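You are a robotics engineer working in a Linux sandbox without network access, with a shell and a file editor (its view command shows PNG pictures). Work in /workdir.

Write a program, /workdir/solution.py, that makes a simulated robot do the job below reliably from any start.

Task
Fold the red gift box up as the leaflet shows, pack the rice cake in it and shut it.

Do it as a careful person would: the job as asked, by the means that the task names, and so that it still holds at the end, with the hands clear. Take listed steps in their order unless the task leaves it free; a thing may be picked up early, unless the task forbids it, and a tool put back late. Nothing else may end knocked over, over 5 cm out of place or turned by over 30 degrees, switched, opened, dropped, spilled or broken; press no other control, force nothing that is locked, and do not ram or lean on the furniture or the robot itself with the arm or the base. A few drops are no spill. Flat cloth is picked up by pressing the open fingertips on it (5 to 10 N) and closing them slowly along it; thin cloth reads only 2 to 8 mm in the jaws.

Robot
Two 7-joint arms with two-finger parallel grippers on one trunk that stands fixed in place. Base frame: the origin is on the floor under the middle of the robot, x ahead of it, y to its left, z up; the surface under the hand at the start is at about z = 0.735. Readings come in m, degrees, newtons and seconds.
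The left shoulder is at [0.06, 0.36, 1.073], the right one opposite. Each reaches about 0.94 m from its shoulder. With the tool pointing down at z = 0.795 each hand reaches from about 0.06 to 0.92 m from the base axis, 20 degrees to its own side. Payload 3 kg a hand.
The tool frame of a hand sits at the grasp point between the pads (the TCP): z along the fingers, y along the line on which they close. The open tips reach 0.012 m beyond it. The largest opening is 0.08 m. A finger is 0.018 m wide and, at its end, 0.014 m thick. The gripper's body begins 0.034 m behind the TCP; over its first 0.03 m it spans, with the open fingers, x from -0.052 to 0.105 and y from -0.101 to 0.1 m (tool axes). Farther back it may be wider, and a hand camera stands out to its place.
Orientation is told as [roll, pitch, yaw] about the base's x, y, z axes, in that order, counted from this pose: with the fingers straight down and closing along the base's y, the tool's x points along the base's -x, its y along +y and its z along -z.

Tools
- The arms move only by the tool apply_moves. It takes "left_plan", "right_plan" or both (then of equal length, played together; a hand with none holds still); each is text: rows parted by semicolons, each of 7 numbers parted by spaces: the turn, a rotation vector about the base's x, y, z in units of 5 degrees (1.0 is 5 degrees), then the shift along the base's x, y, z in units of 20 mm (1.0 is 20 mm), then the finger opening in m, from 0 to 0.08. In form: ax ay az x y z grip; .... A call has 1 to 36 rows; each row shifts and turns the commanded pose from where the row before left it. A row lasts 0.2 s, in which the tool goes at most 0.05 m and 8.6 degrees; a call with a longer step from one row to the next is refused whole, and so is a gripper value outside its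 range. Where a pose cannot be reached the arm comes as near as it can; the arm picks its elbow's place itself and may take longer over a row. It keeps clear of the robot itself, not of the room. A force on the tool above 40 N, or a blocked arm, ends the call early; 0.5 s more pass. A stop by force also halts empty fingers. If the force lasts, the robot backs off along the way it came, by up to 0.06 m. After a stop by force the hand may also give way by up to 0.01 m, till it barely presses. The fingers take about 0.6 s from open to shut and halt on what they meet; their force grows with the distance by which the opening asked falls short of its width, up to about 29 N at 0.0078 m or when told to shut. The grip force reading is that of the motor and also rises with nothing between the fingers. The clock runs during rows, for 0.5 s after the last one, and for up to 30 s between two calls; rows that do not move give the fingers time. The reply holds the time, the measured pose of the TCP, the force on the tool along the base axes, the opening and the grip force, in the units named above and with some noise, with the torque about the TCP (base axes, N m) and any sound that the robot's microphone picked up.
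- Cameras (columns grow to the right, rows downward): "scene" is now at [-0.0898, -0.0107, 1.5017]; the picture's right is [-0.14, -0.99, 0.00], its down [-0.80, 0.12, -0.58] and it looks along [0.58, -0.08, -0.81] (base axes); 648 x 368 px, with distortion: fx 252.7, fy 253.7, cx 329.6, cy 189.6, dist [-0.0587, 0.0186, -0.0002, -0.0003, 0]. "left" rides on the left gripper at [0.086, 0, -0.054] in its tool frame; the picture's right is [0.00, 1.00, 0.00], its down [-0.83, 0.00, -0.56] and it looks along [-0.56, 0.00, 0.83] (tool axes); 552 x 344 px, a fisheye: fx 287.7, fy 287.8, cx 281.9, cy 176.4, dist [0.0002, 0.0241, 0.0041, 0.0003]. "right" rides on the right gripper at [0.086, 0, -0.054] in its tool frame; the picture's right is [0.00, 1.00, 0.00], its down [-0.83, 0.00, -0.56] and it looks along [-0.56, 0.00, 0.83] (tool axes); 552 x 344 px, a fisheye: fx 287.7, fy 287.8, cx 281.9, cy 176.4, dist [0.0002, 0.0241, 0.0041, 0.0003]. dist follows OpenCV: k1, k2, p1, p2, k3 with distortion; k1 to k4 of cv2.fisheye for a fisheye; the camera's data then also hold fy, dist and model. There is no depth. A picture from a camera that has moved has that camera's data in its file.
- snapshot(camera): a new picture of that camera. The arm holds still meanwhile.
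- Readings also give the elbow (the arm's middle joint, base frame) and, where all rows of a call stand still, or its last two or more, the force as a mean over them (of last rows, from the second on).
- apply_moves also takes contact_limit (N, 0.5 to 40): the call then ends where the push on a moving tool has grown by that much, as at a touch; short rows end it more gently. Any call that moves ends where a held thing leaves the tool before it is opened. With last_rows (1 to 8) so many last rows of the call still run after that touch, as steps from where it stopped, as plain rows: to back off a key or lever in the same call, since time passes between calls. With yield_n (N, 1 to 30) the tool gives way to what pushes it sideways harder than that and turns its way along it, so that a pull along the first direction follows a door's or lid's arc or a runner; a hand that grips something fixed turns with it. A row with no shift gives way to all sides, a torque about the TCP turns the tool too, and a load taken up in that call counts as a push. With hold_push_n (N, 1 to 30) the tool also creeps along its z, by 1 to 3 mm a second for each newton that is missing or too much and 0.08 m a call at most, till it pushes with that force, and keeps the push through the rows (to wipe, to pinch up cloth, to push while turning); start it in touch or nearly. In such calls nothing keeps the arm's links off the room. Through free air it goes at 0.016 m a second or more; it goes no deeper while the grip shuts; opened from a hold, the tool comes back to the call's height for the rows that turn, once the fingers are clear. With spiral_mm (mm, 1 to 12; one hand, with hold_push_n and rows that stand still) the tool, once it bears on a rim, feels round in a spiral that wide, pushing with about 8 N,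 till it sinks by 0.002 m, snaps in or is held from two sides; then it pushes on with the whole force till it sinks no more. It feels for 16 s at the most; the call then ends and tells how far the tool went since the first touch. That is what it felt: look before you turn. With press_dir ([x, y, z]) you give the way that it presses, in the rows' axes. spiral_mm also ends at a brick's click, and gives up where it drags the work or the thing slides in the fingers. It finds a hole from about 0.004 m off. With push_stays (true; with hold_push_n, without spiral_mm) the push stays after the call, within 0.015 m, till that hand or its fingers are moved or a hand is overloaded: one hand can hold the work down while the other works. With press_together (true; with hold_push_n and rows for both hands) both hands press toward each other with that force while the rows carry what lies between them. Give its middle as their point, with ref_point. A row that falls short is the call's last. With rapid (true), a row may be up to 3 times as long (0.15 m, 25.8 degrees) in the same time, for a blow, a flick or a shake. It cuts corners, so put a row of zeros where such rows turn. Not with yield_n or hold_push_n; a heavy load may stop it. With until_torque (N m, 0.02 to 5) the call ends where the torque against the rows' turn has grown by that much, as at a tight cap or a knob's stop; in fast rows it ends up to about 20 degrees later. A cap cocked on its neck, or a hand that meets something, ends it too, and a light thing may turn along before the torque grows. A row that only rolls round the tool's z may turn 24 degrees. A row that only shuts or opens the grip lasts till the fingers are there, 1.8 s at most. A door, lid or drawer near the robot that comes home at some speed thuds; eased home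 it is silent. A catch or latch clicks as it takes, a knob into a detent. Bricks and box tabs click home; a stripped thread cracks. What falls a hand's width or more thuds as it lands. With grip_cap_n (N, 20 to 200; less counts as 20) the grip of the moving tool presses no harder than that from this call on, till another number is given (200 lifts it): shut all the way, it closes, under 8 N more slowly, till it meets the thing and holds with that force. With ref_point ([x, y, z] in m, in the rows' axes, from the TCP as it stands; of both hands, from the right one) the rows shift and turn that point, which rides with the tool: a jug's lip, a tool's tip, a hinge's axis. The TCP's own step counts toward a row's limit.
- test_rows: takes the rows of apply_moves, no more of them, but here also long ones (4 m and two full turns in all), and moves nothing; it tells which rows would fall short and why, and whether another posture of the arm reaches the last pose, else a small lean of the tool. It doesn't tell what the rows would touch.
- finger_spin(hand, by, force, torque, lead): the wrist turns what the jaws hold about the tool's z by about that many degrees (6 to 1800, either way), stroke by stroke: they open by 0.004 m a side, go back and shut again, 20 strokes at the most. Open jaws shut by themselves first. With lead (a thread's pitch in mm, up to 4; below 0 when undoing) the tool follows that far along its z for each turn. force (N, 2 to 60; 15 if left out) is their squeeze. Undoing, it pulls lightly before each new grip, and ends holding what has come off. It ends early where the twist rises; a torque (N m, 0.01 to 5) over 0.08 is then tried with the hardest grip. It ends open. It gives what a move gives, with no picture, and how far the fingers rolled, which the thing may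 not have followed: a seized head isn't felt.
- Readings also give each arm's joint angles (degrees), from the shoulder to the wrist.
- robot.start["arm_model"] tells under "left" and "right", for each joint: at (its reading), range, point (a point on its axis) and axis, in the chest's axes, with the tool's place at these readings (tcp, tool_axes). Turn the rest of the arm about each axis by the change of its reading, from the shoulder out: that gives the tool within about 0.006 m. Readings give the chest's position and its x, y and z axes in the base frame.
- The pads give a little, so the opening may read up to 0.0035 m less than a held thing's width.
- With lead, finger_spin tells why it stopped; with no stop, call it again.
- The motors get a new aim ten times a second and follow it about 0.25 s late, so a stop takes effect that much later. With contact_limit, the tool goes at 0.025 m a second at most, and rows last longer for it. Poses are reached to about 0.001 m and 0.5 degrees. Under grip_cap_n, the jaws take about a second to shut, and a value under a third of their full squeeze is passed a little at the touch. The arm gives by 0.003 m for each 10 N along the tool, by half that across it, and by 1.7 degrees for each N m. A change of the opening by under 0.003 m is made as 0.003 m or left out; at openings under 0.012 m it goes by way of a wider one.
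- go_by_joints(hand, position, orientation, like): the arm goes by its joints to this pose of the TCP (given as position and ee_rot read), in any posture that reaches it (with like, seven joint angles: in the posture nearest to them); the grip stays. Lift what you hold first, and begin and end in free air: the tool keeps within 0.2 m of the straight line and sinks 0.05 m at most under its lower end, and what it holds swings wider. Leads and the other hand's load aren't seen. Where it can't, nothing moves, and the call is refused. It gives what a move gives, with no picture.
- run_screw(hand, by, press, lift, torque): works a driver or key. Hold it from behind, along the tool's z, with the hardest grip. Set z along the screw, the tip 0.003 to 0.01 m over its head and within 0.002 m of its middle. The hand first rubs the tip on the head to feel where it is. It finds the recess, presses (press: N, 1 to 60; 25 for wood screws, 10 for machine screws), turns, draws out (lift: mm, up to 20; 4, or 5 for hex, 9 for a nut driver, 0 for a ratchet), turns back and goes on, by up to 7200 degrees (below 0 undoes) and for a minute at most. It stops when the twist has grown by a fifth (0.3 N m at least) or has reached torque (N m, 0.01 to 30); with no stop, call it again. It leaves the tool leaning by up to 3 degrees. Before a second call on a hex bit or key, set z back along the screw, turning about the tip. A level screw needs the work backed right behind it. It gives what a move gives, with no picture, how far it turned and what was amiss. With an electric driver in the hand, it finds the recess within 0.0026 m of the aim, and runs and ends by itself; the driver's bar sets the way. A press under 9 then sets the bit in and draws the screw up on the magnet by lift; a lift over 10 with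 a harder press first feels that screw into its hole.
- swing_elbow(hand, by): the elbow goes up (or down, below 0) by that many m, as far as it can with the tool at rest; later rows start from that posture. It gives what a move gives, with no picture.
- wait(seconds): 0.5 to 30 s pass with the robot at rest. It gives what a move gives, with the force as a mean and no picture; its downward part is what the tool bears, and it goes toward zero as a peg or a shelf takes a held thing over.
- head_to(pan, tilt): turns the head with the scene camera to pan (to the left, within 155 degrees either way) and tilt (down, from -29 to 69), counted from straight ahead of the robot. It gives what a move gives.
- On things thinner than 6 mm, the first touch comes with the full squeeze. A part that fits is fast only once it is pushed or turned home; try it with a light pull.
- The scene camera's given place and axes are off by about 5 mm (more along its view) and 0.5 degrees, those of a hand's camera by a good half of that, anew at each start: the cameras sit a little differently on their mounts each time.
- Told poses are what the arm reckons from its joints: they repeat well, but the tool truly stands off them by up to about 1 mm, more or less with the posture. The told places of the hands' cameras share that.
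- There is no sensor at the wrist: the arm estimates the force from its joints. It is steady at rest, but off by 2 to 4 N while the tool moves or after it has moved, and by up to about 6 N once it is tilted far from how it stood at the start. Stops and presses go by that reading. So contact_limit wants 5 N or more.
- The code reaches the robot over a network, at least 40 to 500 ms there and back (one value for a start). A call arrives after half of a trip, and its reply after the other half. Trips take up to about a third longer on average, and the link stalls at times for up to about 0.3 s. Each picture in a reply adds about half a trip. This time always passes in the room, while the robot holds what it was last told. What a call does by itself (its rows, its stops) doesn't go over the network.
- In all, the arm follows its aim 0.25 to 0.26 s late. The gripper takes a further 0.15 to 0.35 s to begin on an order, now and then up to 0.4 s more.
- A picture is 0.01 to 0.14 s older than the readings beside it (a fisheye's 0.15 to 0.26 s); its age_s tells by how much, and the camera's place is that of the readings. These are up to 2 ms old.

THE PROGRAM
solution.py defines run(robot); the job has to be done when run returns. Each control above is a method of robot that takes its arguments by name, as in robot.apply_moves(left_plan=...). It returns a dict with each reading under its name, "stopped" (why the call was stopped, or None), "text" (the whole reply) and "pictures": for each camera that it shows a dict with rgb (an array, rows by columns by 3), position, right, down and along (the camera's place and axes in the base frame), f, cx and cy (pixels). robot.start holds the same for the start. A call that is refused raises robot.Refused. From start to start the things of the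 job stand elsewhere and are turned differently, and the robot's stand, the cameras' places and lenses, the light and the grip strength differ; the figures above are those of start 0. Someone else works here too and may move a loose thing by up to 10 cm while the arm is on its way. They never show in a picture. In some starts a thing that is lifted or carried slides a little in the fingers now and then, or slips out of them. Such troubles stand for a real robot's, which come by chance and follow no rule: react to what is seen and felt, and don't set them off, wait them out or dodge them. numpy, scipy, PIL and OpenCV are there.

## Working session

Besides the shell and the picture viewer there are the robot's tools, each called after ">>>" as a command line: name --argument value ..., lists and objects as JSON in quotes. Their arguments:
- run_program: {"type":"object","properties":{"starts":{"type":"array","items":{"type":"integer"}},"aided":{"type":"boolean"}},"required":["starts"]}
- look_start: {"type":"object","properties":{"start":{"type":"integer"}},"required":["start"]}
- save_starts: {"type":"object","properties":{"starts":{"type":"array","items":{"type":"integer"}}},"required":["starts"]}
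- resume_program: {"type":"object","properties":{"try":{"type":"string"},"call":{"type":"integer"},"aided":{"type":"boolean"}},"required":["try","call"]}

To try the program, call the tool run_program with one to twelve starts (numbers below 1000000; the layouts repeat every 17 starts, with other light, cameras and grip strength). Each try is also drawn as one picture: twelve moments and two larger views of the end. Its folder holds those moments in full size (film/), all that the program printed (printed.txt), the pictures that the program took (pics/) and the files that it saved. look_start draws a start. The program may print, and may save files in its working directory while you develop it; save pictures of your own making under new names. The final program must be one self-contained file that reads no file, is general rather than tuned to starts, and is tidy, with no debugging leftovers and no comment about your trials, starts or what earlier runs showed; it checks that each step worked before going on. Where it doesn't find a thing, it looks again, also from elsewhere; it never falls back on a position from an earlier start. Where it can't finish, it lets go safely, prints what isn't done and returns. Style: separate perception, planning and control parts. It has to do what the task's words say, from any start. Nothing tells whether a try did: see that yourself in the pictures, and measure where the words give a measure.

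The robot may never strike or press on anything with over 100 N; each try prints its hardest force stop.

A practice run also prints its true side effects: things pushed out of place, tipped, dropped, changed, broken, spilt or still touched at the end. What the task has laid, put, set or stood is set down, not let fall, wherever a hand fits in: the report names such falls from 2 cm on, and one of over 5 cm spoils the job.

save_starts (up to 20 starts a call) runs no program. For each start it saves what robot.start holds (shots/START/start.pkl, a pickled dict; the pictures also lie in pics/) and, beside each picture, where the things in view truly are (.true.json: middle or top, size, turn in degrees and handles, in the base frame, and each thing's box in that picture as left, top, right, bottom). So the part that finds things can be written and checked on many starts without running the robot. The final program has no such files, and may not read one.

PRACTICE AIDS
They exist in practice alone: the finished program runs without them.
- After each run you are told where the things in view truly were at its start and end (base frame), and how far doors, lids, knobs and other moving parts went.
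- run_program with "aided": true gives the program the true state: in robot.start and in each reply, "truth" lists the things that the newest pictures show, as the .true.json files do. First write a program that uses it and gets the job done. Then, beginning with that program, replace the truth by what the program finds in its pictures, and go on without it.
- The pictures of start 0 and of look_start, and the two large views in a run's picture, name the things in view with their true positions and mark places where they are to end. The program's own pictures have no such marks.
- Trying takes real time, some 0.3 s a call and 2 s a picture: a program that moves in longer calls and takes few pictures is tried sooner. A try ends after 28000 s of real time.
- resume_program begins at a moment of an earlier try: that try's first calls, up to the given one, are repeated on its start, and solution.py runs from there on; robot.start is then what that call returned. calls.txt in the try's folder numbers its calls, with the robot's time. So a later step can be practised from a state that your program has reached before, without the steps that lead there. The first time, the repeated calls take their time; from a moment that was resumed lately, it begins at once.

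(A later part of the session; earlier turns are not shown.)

View /workdir/dev/a.png

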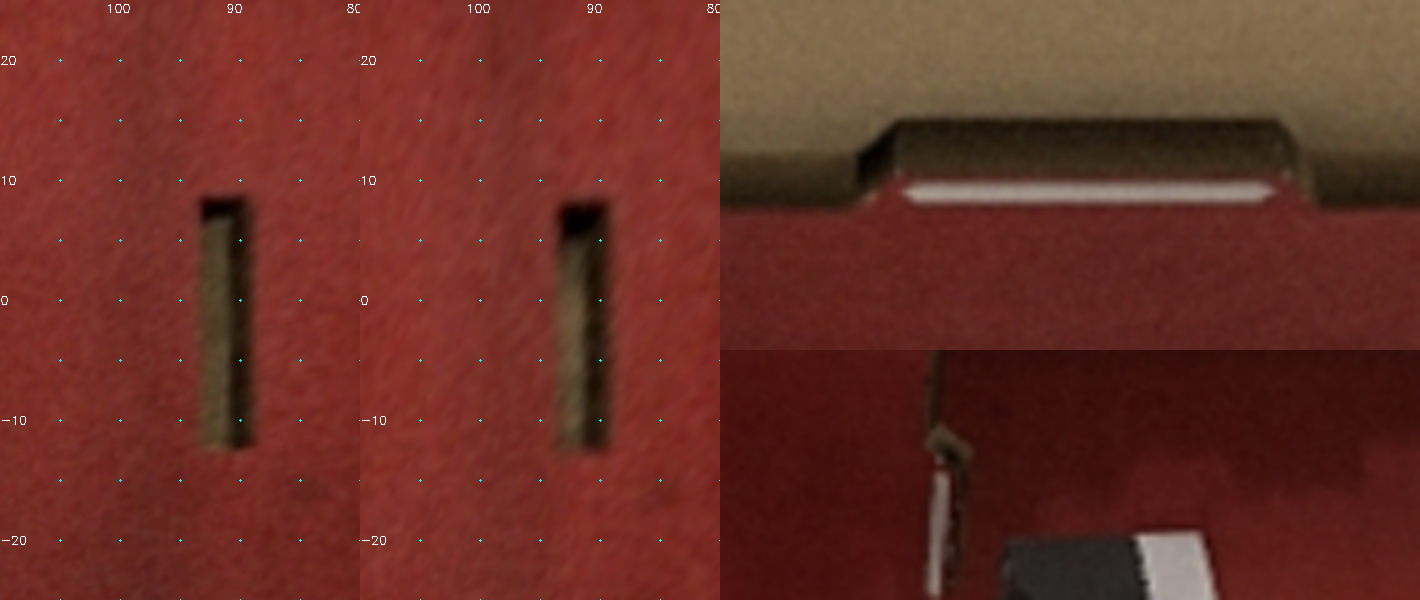

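```bash
cd /workdir; ls; ls dev src runs
```

```text
dev
pics
runs
shots
solution.py
src
start0
dev:
a.png
b.png
b.sh
build.py
e10.py
e11.py
e12.py
e13.py
e14.py
e15.py
e2.py
e3.py
e4.py
e5.py
e6.py
e7.py
e8.py
e9.py
kin.py
lib.py
log.jsonl
m1.png
m2.png
model.py
mont.py
o1.py
o2.py
off.py
r1.py
r2.py
real.py
rect.py
t1.py
t2.py
t3.py
z.png

runs:
002_start1
003_start1
004_start1
005_start2
006_start2
007_start2
008_start2
009_start1
010_start1
011_start1
012_start1
013_start1
014_start16
015_start16
016_start16
017_start16
018_start1
019_start1

src:
a_control.py
c_plan.py
```

```bash
cd /workdir; cat src/a_control.py src/c_plan.py
```

```text
"""Fold the gift box as its leaflet shows, pack the rice cake and shut the lid.

Lengths are in mm and angles in degrees unless they go to the robot. Work is planned in the box
frame: origin on the board under the middle of the box floor, u toward the lid, v to the left, z up.
"""
from collections import namedtuple

import cv2
import numpy as np
from scipy import ndimage, optimize
from scipy.spatial.transform import Rotation

HANDS = ("left", "right")
FINGERS_DOWN = np.diag([-1.0, 1.0, -1.0])
TIP = 12.2  # how far the fingertips reach beyond the TCP

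Pose = namedtuple("Pose", "point axes gap")


class Trouble(Exception):
    """A step did not go as planned."""


def turn(axis, angle):
    return Rotation.from_euler(axis, angle, degrees=True).as_matrix()


def cos_sin(angle):
    return np.cos(np.radians(angle)), np.sin(np.radians(angle))


def angle_between(axes, other):
    return np.degrees(np.arccos(np.clip((np.trace(axes @ other.T) - 1) / 2, -1, 1)))


class Frame:
    """A level frame on the board. Mirrored, it swaps left and right, hands included."""

    def __init__(self, origin, yaw, side=1):
        self.origin, self.yaw, self.side = np.array(origin, float), yaw, side
        self.flip = np.diag([1.0, side, 1.0])
        self.axes = turn("z", yaw) @ self.flip

    def mirrored(self, side=-1):
        return Frame(self.origin, self.yaw, self.side * side)

    def moved(self, u=0.0, v=0.0, z=0.0, yaw=0.0):
        return Frame(self.to_base((u, v, z)), self.yaw + self.side * yaw, self.side)

    def to_base(self, points):
        return np.asarray(points, float) @ self.axes.T + self.origin

    def from_base(self, points):
        return (np.asarray(points, float) - self.origin) @ self.axes

    def hand(self, name):
        return name if self.side > 0 else HANDS[name == "left"]

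    def pose_to_base(self, pose):
        return Pose(self.to_base(pose.point), self.axes @ pose.axes @ self.flip, pose.gap)

    def pose_from_base(self, pose):
        return Pose(self.from_base(pose.point), self.axes.T @ pose.axes @ self.flip, pose.gap)


# ---------------------------------------------------------------------------------------------
# Control
# ---------------------------------------------------------------------------------------------

FAST, BRISK, FOLD, SLOW = 45, 22, 10, 4  # mm a row
ROW_TURN, CALL_ROWS = 8.3, 36


def beat(step=FAST, rows=1, **ways):
    """One stretch that both hands play together; each way is a pose or a list of poses."""
    return step, rows, {hand: [way] if isinstance(way, Pose) else list(way) for hand, way in ways.items()}


def blend(start, end, share):
    swing = Rotation.from_matrix(end.axes @ start.axes.T).as_rotvec()
    return Pose(start.point + share * (end.point - start.point),
                Rotation.from_rotvec(share * swing).as_matrix() @ start.axes, end.gap)


def rows_along(way, step):
    """How many rows it takes to reach each pose of a way from its first."""
    legs = [max(np.linalg.norm(b.point - a.point) / step, angle_between(a.axes, b.axes) / ROW_TURN, 1e-6)
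            for a, b in zip(way, way[1:])]
    return np.concatenate([[0], np.cumsum(legs)])


def sample(way, marks, count):
    poses = []
    for mark in np.linspace(0, marks[-1], count + 1)[1:]:
        leg = min(np.searchsorted(marks, mark - 1e-9), len(way) - 1)
        poses.append(blend(way[leg - 1], way[leg], (mark - marks[leg - 1]) / (marks[leg] - marks[leg - 1])))
    return poses


def row_text(start, end):
    swing = Rotation.from_matrix(end.axes @ start.axes.T).as_rotvec(degrees=True)
    numbers = [*swing / 5, *(end.point - start.point) / 20, end.gap / 1000]
    return " ".join(f"{number:.5f}" for number in numbers)


class Arms:
    """Plays planned beats on the robot and keeps track of where both hands were sent."""

    def __init__(self, robot):
        self.robot, self.reply = robot, robot.start
        self.aim = {hand: self.measured(hand) for hand in HANDS}

    def measured(self, hand):
        axes = Rotation.from_euler("xyz", self.reply[hand + "_ee_rot"], degrees=True).as_matrix() @ FINGERS_DOWN
        gap = float(np.clip(self.reply[hand + "_finger_gap"] * 1000, 0, 80))
        return Pose(np.array(self.reply[hand + "_position"]) * 1000, axes, gap)

    def aimed(self, frame, hand):
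        return frame.pose_from_base(self.aim[frame.hand(hand)])

    def felt(self, frame, hand):
        return frame.pose_from_base(self.measured(frame.hand(hand)))

    def tracks(self, frame, beats):
        """The pose of each hand after every row, beginning with the present one."""
        tracks = {hand: [self.aim[hand]] for hand in HANDS}
        for step, least, ways in beats:
            ways = {frame.hand(hand): [tracks[frame.hand(hand)][-1]] + [frame.pose_to_base(pose) for pose in way]
                    for hand, way in ways.items()}
            marks = {hand: rows_along(way, step) for hand, way in ways.items()}
            count = max([least] + [int(np.ceil(mark[-1] - 0.01)) for mark in marks.values()])
            for hand, track in tracks.items():
                track += sample(ways[hand], marks[hand], count) if hand in ways else [track[-1]] * count
        return tracks

    def play(self, frame, beats, **options):
        tracks = self.tracks(frame, beats)
        for first in range(0, len(tracks["left"]) - 1, CALL_ROWS):
            parts = {hand: track[first:first + CALL_ROWS + 1] for hand, track in tracks.items()}
            moving = [hand for hand, part in parts.items() if part[-1] is not part[0]] or HANDS
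            plans = {hand + "_plan": ";".join(map(row_text, parts[hand], parts[hand][1:])) for hand in moving}
            self.reply = self.robot.apply_moves(**plans, **options)
            self.aim = {hand: part[-1] for hand, part in parts.items()}
            if self.reply["stopped"] or "out of reach" in self.reply["text"]:
                self.aim = {hand: self.measured(hand)._replace(gap=self.aim[hand].gap) for hand in HANDS}
                raise Trouble(self.reply["stopped"] or "a hand fell short")


# ---------------------------------------------------------------------------------------------
# Planning
# ---------------------------------------------------------------------------------------------

CARD = 2.8
HALF_WIDTH, HALF_LENGTH, WALL = 46.5, 98.3, 59.0
FRONT, BACK = (-HALF_WIDTH, CARD / 2), (HALF_WIDTH, CARD / 2)  # (u, z) of the two long creases


def attitude(yaw=0.0, back=0.0, side=0.0):
    """Tool axes. At yaw 0 the jaws close along v with the camera in front; the wrist leans to +u by back, to +v by side."""
    return turn("y", back) @ turn("x", -side) @ turn("z", yaw) @ FINGERS_DOWN


def put(spot, point, axes, gap):
    """The pose that brings a spot of the tool to a point."""
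    return Pose(np.asarray(point, float) - axes @ np.asarray(spot, float), axes, gap)


def pad(finger, point, axes, gap):
    """The end of the pad of the finger on the tool's +y (1) or -y (-1) side is at the point."""
    return put((0, finger * gap / 2, TIP), point, axes, gap)


def tips(point, axes, gap):
    """The fingertips stand on the point, with their lowest corner at its height."""
    corners = np.array([(x, y, z) for x, z in ((-9, 8.5), (-5.5, TIP), (5.5, TIP), (9, 8.5))
                        for y in (-gap / 2 - 13, gap / 2 + 13)])
    pose = put((0, 0, TIP), point, axes, gap)
    return shifted(pose, z=point[2] - (corners @ axes[2] + pose.point[2]).min())


def shifted(pose, u=0.0, v=0.0, z=0.0):
    return pose._replace(point=pose.point + (u, v, z))


def drawn_back(pose, distance):
    return pose._replace(point=pose.point - distance * pose.axes[:, 2])


def at_height(pose, z):
    return shifted(pose, z=z - pose.point[2])


def about(crease, radius, elevation, v):
    """A point at that radius from a long crease; elevation counts from +u."""
    c, s = cos_sin(elevation)
    return np.array([crease[0] + radius * c, v, crease[1] + radius * s])


def steps(start, end, size=12):
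    return np.linspace(start, end, int(np.ceil(abs(end - start) / size)) + 1)


def slide_forward(distance):
    """Both hands push the far edges of the lid wings."""
    def pushers(u, z):
        return dict(left=tips((u, 110, z), attitude(-90, back=-12), 4), right=tips((u, -110, z), attitude(90, back=-12), 4))
    touch = 197
    return [beat(**pushers(touch + 6, 60)), beat(BRISK, **pushers(touch + 6, 8)), beat(SLOW, **pushers(touch + 6, -0.6)),
            beat(7, **pushers(touch - distance, -0.6)), beat(BRISK, **pushers(touch - distance + 4, 20))]


def swung(pose, pivot, axis, angle):
    """The pose after a turn about a line through the pivot."""
    swing = turn(axis, angle)
    return Pose(swing @ (pose.point - pivot) + pivot, swing @ pose.axes, pose.gap)


def wall_grip(angle, v, gap=0, reach=40):
    """Jaws astride the front wall, which stands at that angle from flat."""
    return Pose(about(FRONT, reach, 180 - angle, v), attitude(-90, back=angle - 90), gap)


def front_scoop(u, z, back=-26):
    return pad(-1, (u, 18, z), attitude(-90, back=back), 24)


def floor_holder(u, z):
    return tips((u, -95, z), attitude(back=30), 76)


def scoop_arc(crease, radius, end):
    start = [front_scoop(-104, -3), front_scoop(-100, 0, -28), front_scoop(-97, 5, -32)]
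    return start, [front_scoop(*about(crease, radius, 180 - a, 0)[::2], back=-32) for a in steps(600 / radius, end)]


def ease_back_crease(now):
    """With the back wall held down, lifting the front edge off the board's step leaves the lid standing clear of the board."""
    start, arc = scoop_arc(BACK, 142, 52)
    down = [shifted(pose, u=-3) for pose in arc[::-1]] + [front_scoop(-110, -3)]
    return [beat(left=at_height(now["left"], 70), right=[at_height(now["right"], 60), tips((120, -130, 50), attitude(45, back=15), 76)]),
            beat(left=front_scoop(-112, 40), right=floor_holder(70, 30)),
            beat(BRISK, left=front_scoop(-112, 6), right=floor_holder(70, 6)),
            beat(SLOW, left=front_scoop(-112, -3), right=floor_holder(70, -2)),
            beat(SLOW, left=start), beat(BRISK, left=arc), beat(BRISK, left=down),
            beat(BRISK, right=[floor_holder(70, 22), floor_holder(12, 22), floor_holder(12, 6)]), beat(SLOW, right=floor_holder(12, -4.5))]


def fold_front_wall():
    start, arc = scoop_arc(FRONT, 50, 132)
    return [beat(SLOW, left=start), beat(FOLD, left=arc), beat(rows=2),
            beat(BRISK, left=arc[::-1][:7] + [front_scoop(-90, 66, -32)])]


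def fold_back_wall():
    def holder(z):
        return tips((-4, 166, z), attitude(-90, side=24), 46)

    def pusher(radius, elevation):
        return put((9, 0, TIP), about(BACK, radius, elevation, 20), attitude(back=18), 76)
    arc = [pusher(196, 9)] + [pusher(182, a) for a in steps(20, 140)]
    return [beat(left=[shifted(holder(90), u=-60, v=-30), holder(40)]), beat(BRISK, left=holder(6)), beat(SLOW, left=holder(-2)),
            beat(right=[floor_holder(12, 30), shifted(pusher(208, 22), u=-90, v=-60, z=40), shifted(pusher(208, 22), z=25)]),
            beat(BRISK, right=pusher(208, 9)),
            beat(FOLD, right=arc[:2]), beat(30, right=arc[2:]), beat(rows=2),
            beat(right=arc[::-1][:6] + [pusher(228, 72)])]


def take_front_wall(now, angle, v):
    grip = wall_grip(angle, v, 30, reach=32)
    return [beat(left=[at_height(now["left"], 100), drawn_back(grip, 70)], right=tips((60, -220, 200), attitude(), 76)),
            beat(BRISK, left=grip), beat(left=grip._replace(gap=0))]


def ear_point(end, wall, fold, along, up):
    """A point of the right ear of the front (-1) or back (1) wall: along from its hinge, up from the wall's foot."""
    (cw, sw), (cf, sf) = cos_sin(wall), cos_sin(fold)
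    return np.array([end * (HALF_WIDTH + up * cw - along * sf * sw), -95 - along * cf, CARD / 2 + up * sw + along * sf * cw])


def fold_ear(end, wall, slant):
    """The pad of the outer finger meets the ear's free edge aslant and sweeps it round."""
    def pusher(fold, along):
        return pad(-1, ear_point(end, wall, fold, along, np.interp(fold, (0, 90), (32, 24))) - (0, 0, 9), attitude(end * slant), 40)
    c, s = cos_sin(slant)
    start = shifted(pusher(0, 40), u=end * 12 * s, v=-12 * c)
    arc = [pusher(fold, np.interp(fold, (20, 70), (40, 30))) for fold in steps(0, 120, 15)]
    return [beat(right=at_height(start, 95)), beat(BRISK, right=start), beat(FOLD, right=arc), beat(),
            beat(BRISK, right=arc[::-1][:5] + [shifted(arc[3], u=end * 4, v=-4)]), beat(right=at_height(arc[3], 95))]


def carry(now, u, v, yaw):
    return [beat(BRISK, left=shifted(swung(now["left"], np.zeros(3), "z", yaw), u, v))]


def beside(radius, elevation, inward=0.0, z=CARD / 2):
    """A point at that radius from a line along the right side; elevation counts from outward."""
    c, s = cos_sin(elevation)
    return np.array([0, -HALF_LENGTH + inward - radius * c, z + radius * s])


def raise_side(now):
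    """The left hand tips the box, so that the right one gets a pad under the side flap and folds it up."""
    def scoop(point):
        return pad(-1, point, attitude(side=-27), 44)
    tipped = swung(now["left"], np.array([0, 224, 0]), "x", -4)
    arc = [scoop(beside(np.interp(a, (20, 90), (112, 100)), a)) for a in steps(16, 104)]
    return [beat(right=[at_height(now["right"], 100), scoop((0, -240, 70))]), beat(BRISK, left=tipped, right=scoop((0, -238, 12))),
            beat(FOLD, right=scoop((0, -217, 14))), beat(FOLD, left=now["left"], right=arc[0]), beat(BRISK, right=arc), beat(),
            beat(BRISK, right=arc[::-1][:5] + [scoop(beside(135, 45))])]


def roll_side(now, wall):
    """The back of the inner finger rolls the flap over the ears; then the jaws press the double wall shut."""
    def pusher(point, side):
        return put((0, 26 + 13, TIP), point, attitude(side=side), 52)

    def jaws(inward, z, side, gap):
        return put((0, 0, TIP), beside(0, 0, inward, z), attitude(side=side), gap)
    upright = swung(now["left"], about(FRONT, 0, 0, 0), "y", 87 - wall)
    rise = [pusher(beside(104, a), -15) for a in steps(38, 88)]
    over = [pusher(beside(np.interp(a, (90, 180), (44, 52)), a, 3.4, 62), -15) for a in steps(100, 180, 20)]
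    return [beat(right=[shifted(rise[0], v=-25, z=50), shifted(rise[0], v=-15)]), beat(BRISK, right=rise),
            beat(left=upright), beat(FOLD, right=over),
            beat(FOLD, right=[jaws(17, 38, -10, 52), jaws(14, 22, 0, 52)]), beat(FOLD, right=jaws(3.4, 21, 0, 24), rows=3),
            beat(right=jaws(3.4, 21, 0, 0)), beat(rows=2), beat(right=jaws(3.4, 21, 0, 26)), beat(BRISK, right=jaws(3.4, 85, 0, 26))]
```

```bash
cd /workdir; cat dev/real.py dev/r1.py dev/r2.py dev/build.py
```

```text
# ---- development driver ----
import json
np.set_printoptions(precision=0,suppress=True,linewidth=200)
LONG={'F':'front wall','B':'back wall','Lid':'lid','T':'tuck flap'}
for n,w in (('l','left'),('r','right')):
    LONG.update({n+'fe':w+' front ear',n+'be':w+' back ear',n+'w':w+' lid wing',n+'o':w+' outer wall',n+'t':w+' wall top',n+'i':w+' inner wall'})
SH={'red gift box '+v:k for k,v in LONG.items()}
class Spy:
    def __init__(s,robot):
        s.robot=robot; s.start=robot.start; s.Refused=robot.Refused; s.n=RESUME['n'] if RESUME else 0; s.things={}; s.notes=[]; s.see(robot.start); s.last=robot.start
    def see(s,r):
        for t in r.get('truth',[]): s.things[t['name']]=t
    def __getattr__(s,name):
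        def call(**k):
            r=getattr(s.robot,name)(**k); s.n+=1; s.see(r); s.last=r
            for l in r['text'].split('\n'):
                key=l.split(':')[0]
                if not(key.startswith(('left_','right_','chest','head','time_s','stopped','stops so')) or 'allow a turn' in key): s.notes.append(l[:230])
            open('log.jsonl','a').write(json.dumps({'n':s.n,'call':name,**{k:v for k,v in r.items() if k not in('pictures','arm_model')}},default=lambda a:a.tolist())+'\n')
            return r
        return call
    def frame(s):
        b=s.things['red gift box']; return Frame((b['centre'][0]*1000,b['centre'][1]*1000,744),b['yaw']+90)
    def line(s,f):
        g=s.frame(); A={SH[k]:t['now'] for k,t in s.things.items() if k in SH}
        return 'd%s y%.0f t%d | %s'%(f.from_base(g.origin)[:2],g.yaw-f.yaw,s.things['red gift box']['tilt'],' '.join('%s=%.0f'%(k,A[k]) for k in LONG if abs(A.get(k,0))>2.5))
class T:
    def __init__(s,robot):
        s.r=Spy(robot); s.a=Arms(s.r)
        if RESUME:
            s.f=Frame(*RESUME['f']); s.f0=Frame(*RESUME['f0']); s.a.aim={h:Pose(np.array(p),np.array(R),g) for h,(p,R,g) in RESUME['aim'].items()}
        else: s.f0=s.f=s.r.frame()
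    def now(s,f): return {h:s.a.aimed(f,h) for h in HANDS}
    def loc(s): s.f=s.r.frame(); s.keep()
    def keep(s):
        open('state.jsonl','a').write(json.dumps({'n':s.r.n,'f':[s.f.origin,s.f.yaw],'f0':[s.f0.origin,s.f0.yaw],'aim':s.a.aim},default=lambda a:a.tolist())+'\n')
    def save(s,n): pass
    def sheet(s,*a): pass
    def snap(s,*cams):
        for c in cams or ('scene','left','right'): s.r.snapshot(camera=c)
        s.keep()
    def do(s,plan,*args,side=1,film=None,views=None,each=False,**kw):
        f=s.f.mirrored(side); beats=plan(s.now(f),*args) if 'now' in plan.__code__.co_varnames[:1] else plan(*args)
        cuts=list(range(len(beats)+1)) if each is True else [0,*(each or []),len(beats)]
        for i,j in zip(cuts,cuts[1:]):
            err=''; s.r.notes=[]
            try: s.a.play(f,beats[i:j],**kw)
            except Trouble as e: err=' TROUBLE '+str(e)[:200]
            R=s.a.reply
            print('%d %s.%d t=%.0f %s | %s %s%s'%(s.r.n,plan.__name__,j-1,R['time_s'],s.r.line(s.f),' '.join('%s%s g%.0f'%(h[0],np.array(R[h+'_force'])@s.f.axes,R[h+'_finger_gap']*1000) for h in HANDS),' '.join(s.r.notes),err)); s.keep()
            if err: s.snap(); raise SystemExit
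def run(robot):
    try: script(T(robot))
    except SystemExit: pass
def script(t):
    t.do(slide_forward,40); t.loc()
    t.do(ease_back_crease,each=[5,6,7]); t.do(fold_front_wall,each=[3]); t.loc(); t.snap(); t.do(fold_back_wall,each=[5,6,8]); t.loc(); t.snap()
    t.do(take_front_wall,62,70); t.loc(); t.snap(); t.do(carry,45,0,0); t.loc()
    t.do(fold_ear,1,62,45,each=[4]); t.snap('right'); t.do(fold_ear,-1,62,35,each=[4]); t.snap()
    t.do(raise_side,each=[3,6]); t.snap()
    t.do(roll_side,62,each=[3,4,5,8]); t.snap()
def jaws(inward, z, side, gap): return put((0, 0, TIP), beside(0, 0, inward, z), attitude(side=side), gap)
def ex():
    return [beat(FOLD, right=jaws(3.4, 21, 0, 24), rows=2), beat(right=jaws(3.4, 21, 0, 14)), beat(right=jaws(3.4, 21, 0, 0)),
            beat(2,right=jaws(3.4, 17, 0, 0)), beat(2,right=jaws(3.4, 13, 0, 0)), beat(right=jaws(3.4, 13, 0, 12)),beat(2,right=jaws(3.4, 10, 0, 12)), beat(right=jaws(3.4, 10, 0, 0)),
            beat(right=jaws(3.4, 21, 0, 0)), beat(right=jaws(3.4, 21, 0, 26))]
def script(t):
    t.do(ex,each=True); t.snap('right')
"""build.py exp.py [run call]: solution.py = src + driver + experiment"""
import sys,os,json
s=''.join(open('/workdir/src/'+f).read() for f in sorted(os.listdir('/workdir/src')) if f.endswith('.py'))
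if len(sys.argv)>1:
    R=None
    if len(sys.argv)>2: R=[r for r in map(json.loads,open(sys.argv[2]+'/state.jsonl')) if r['n']==int(sys.argv[3])][-1]
    s+='\nRESUME=%r\n'%R+open('/workdir/dev/real.py').read()+open(sys.argv[1]).read()
compile(s,'s','exec'); open('/workdir/solution.py','w').write(s)
```

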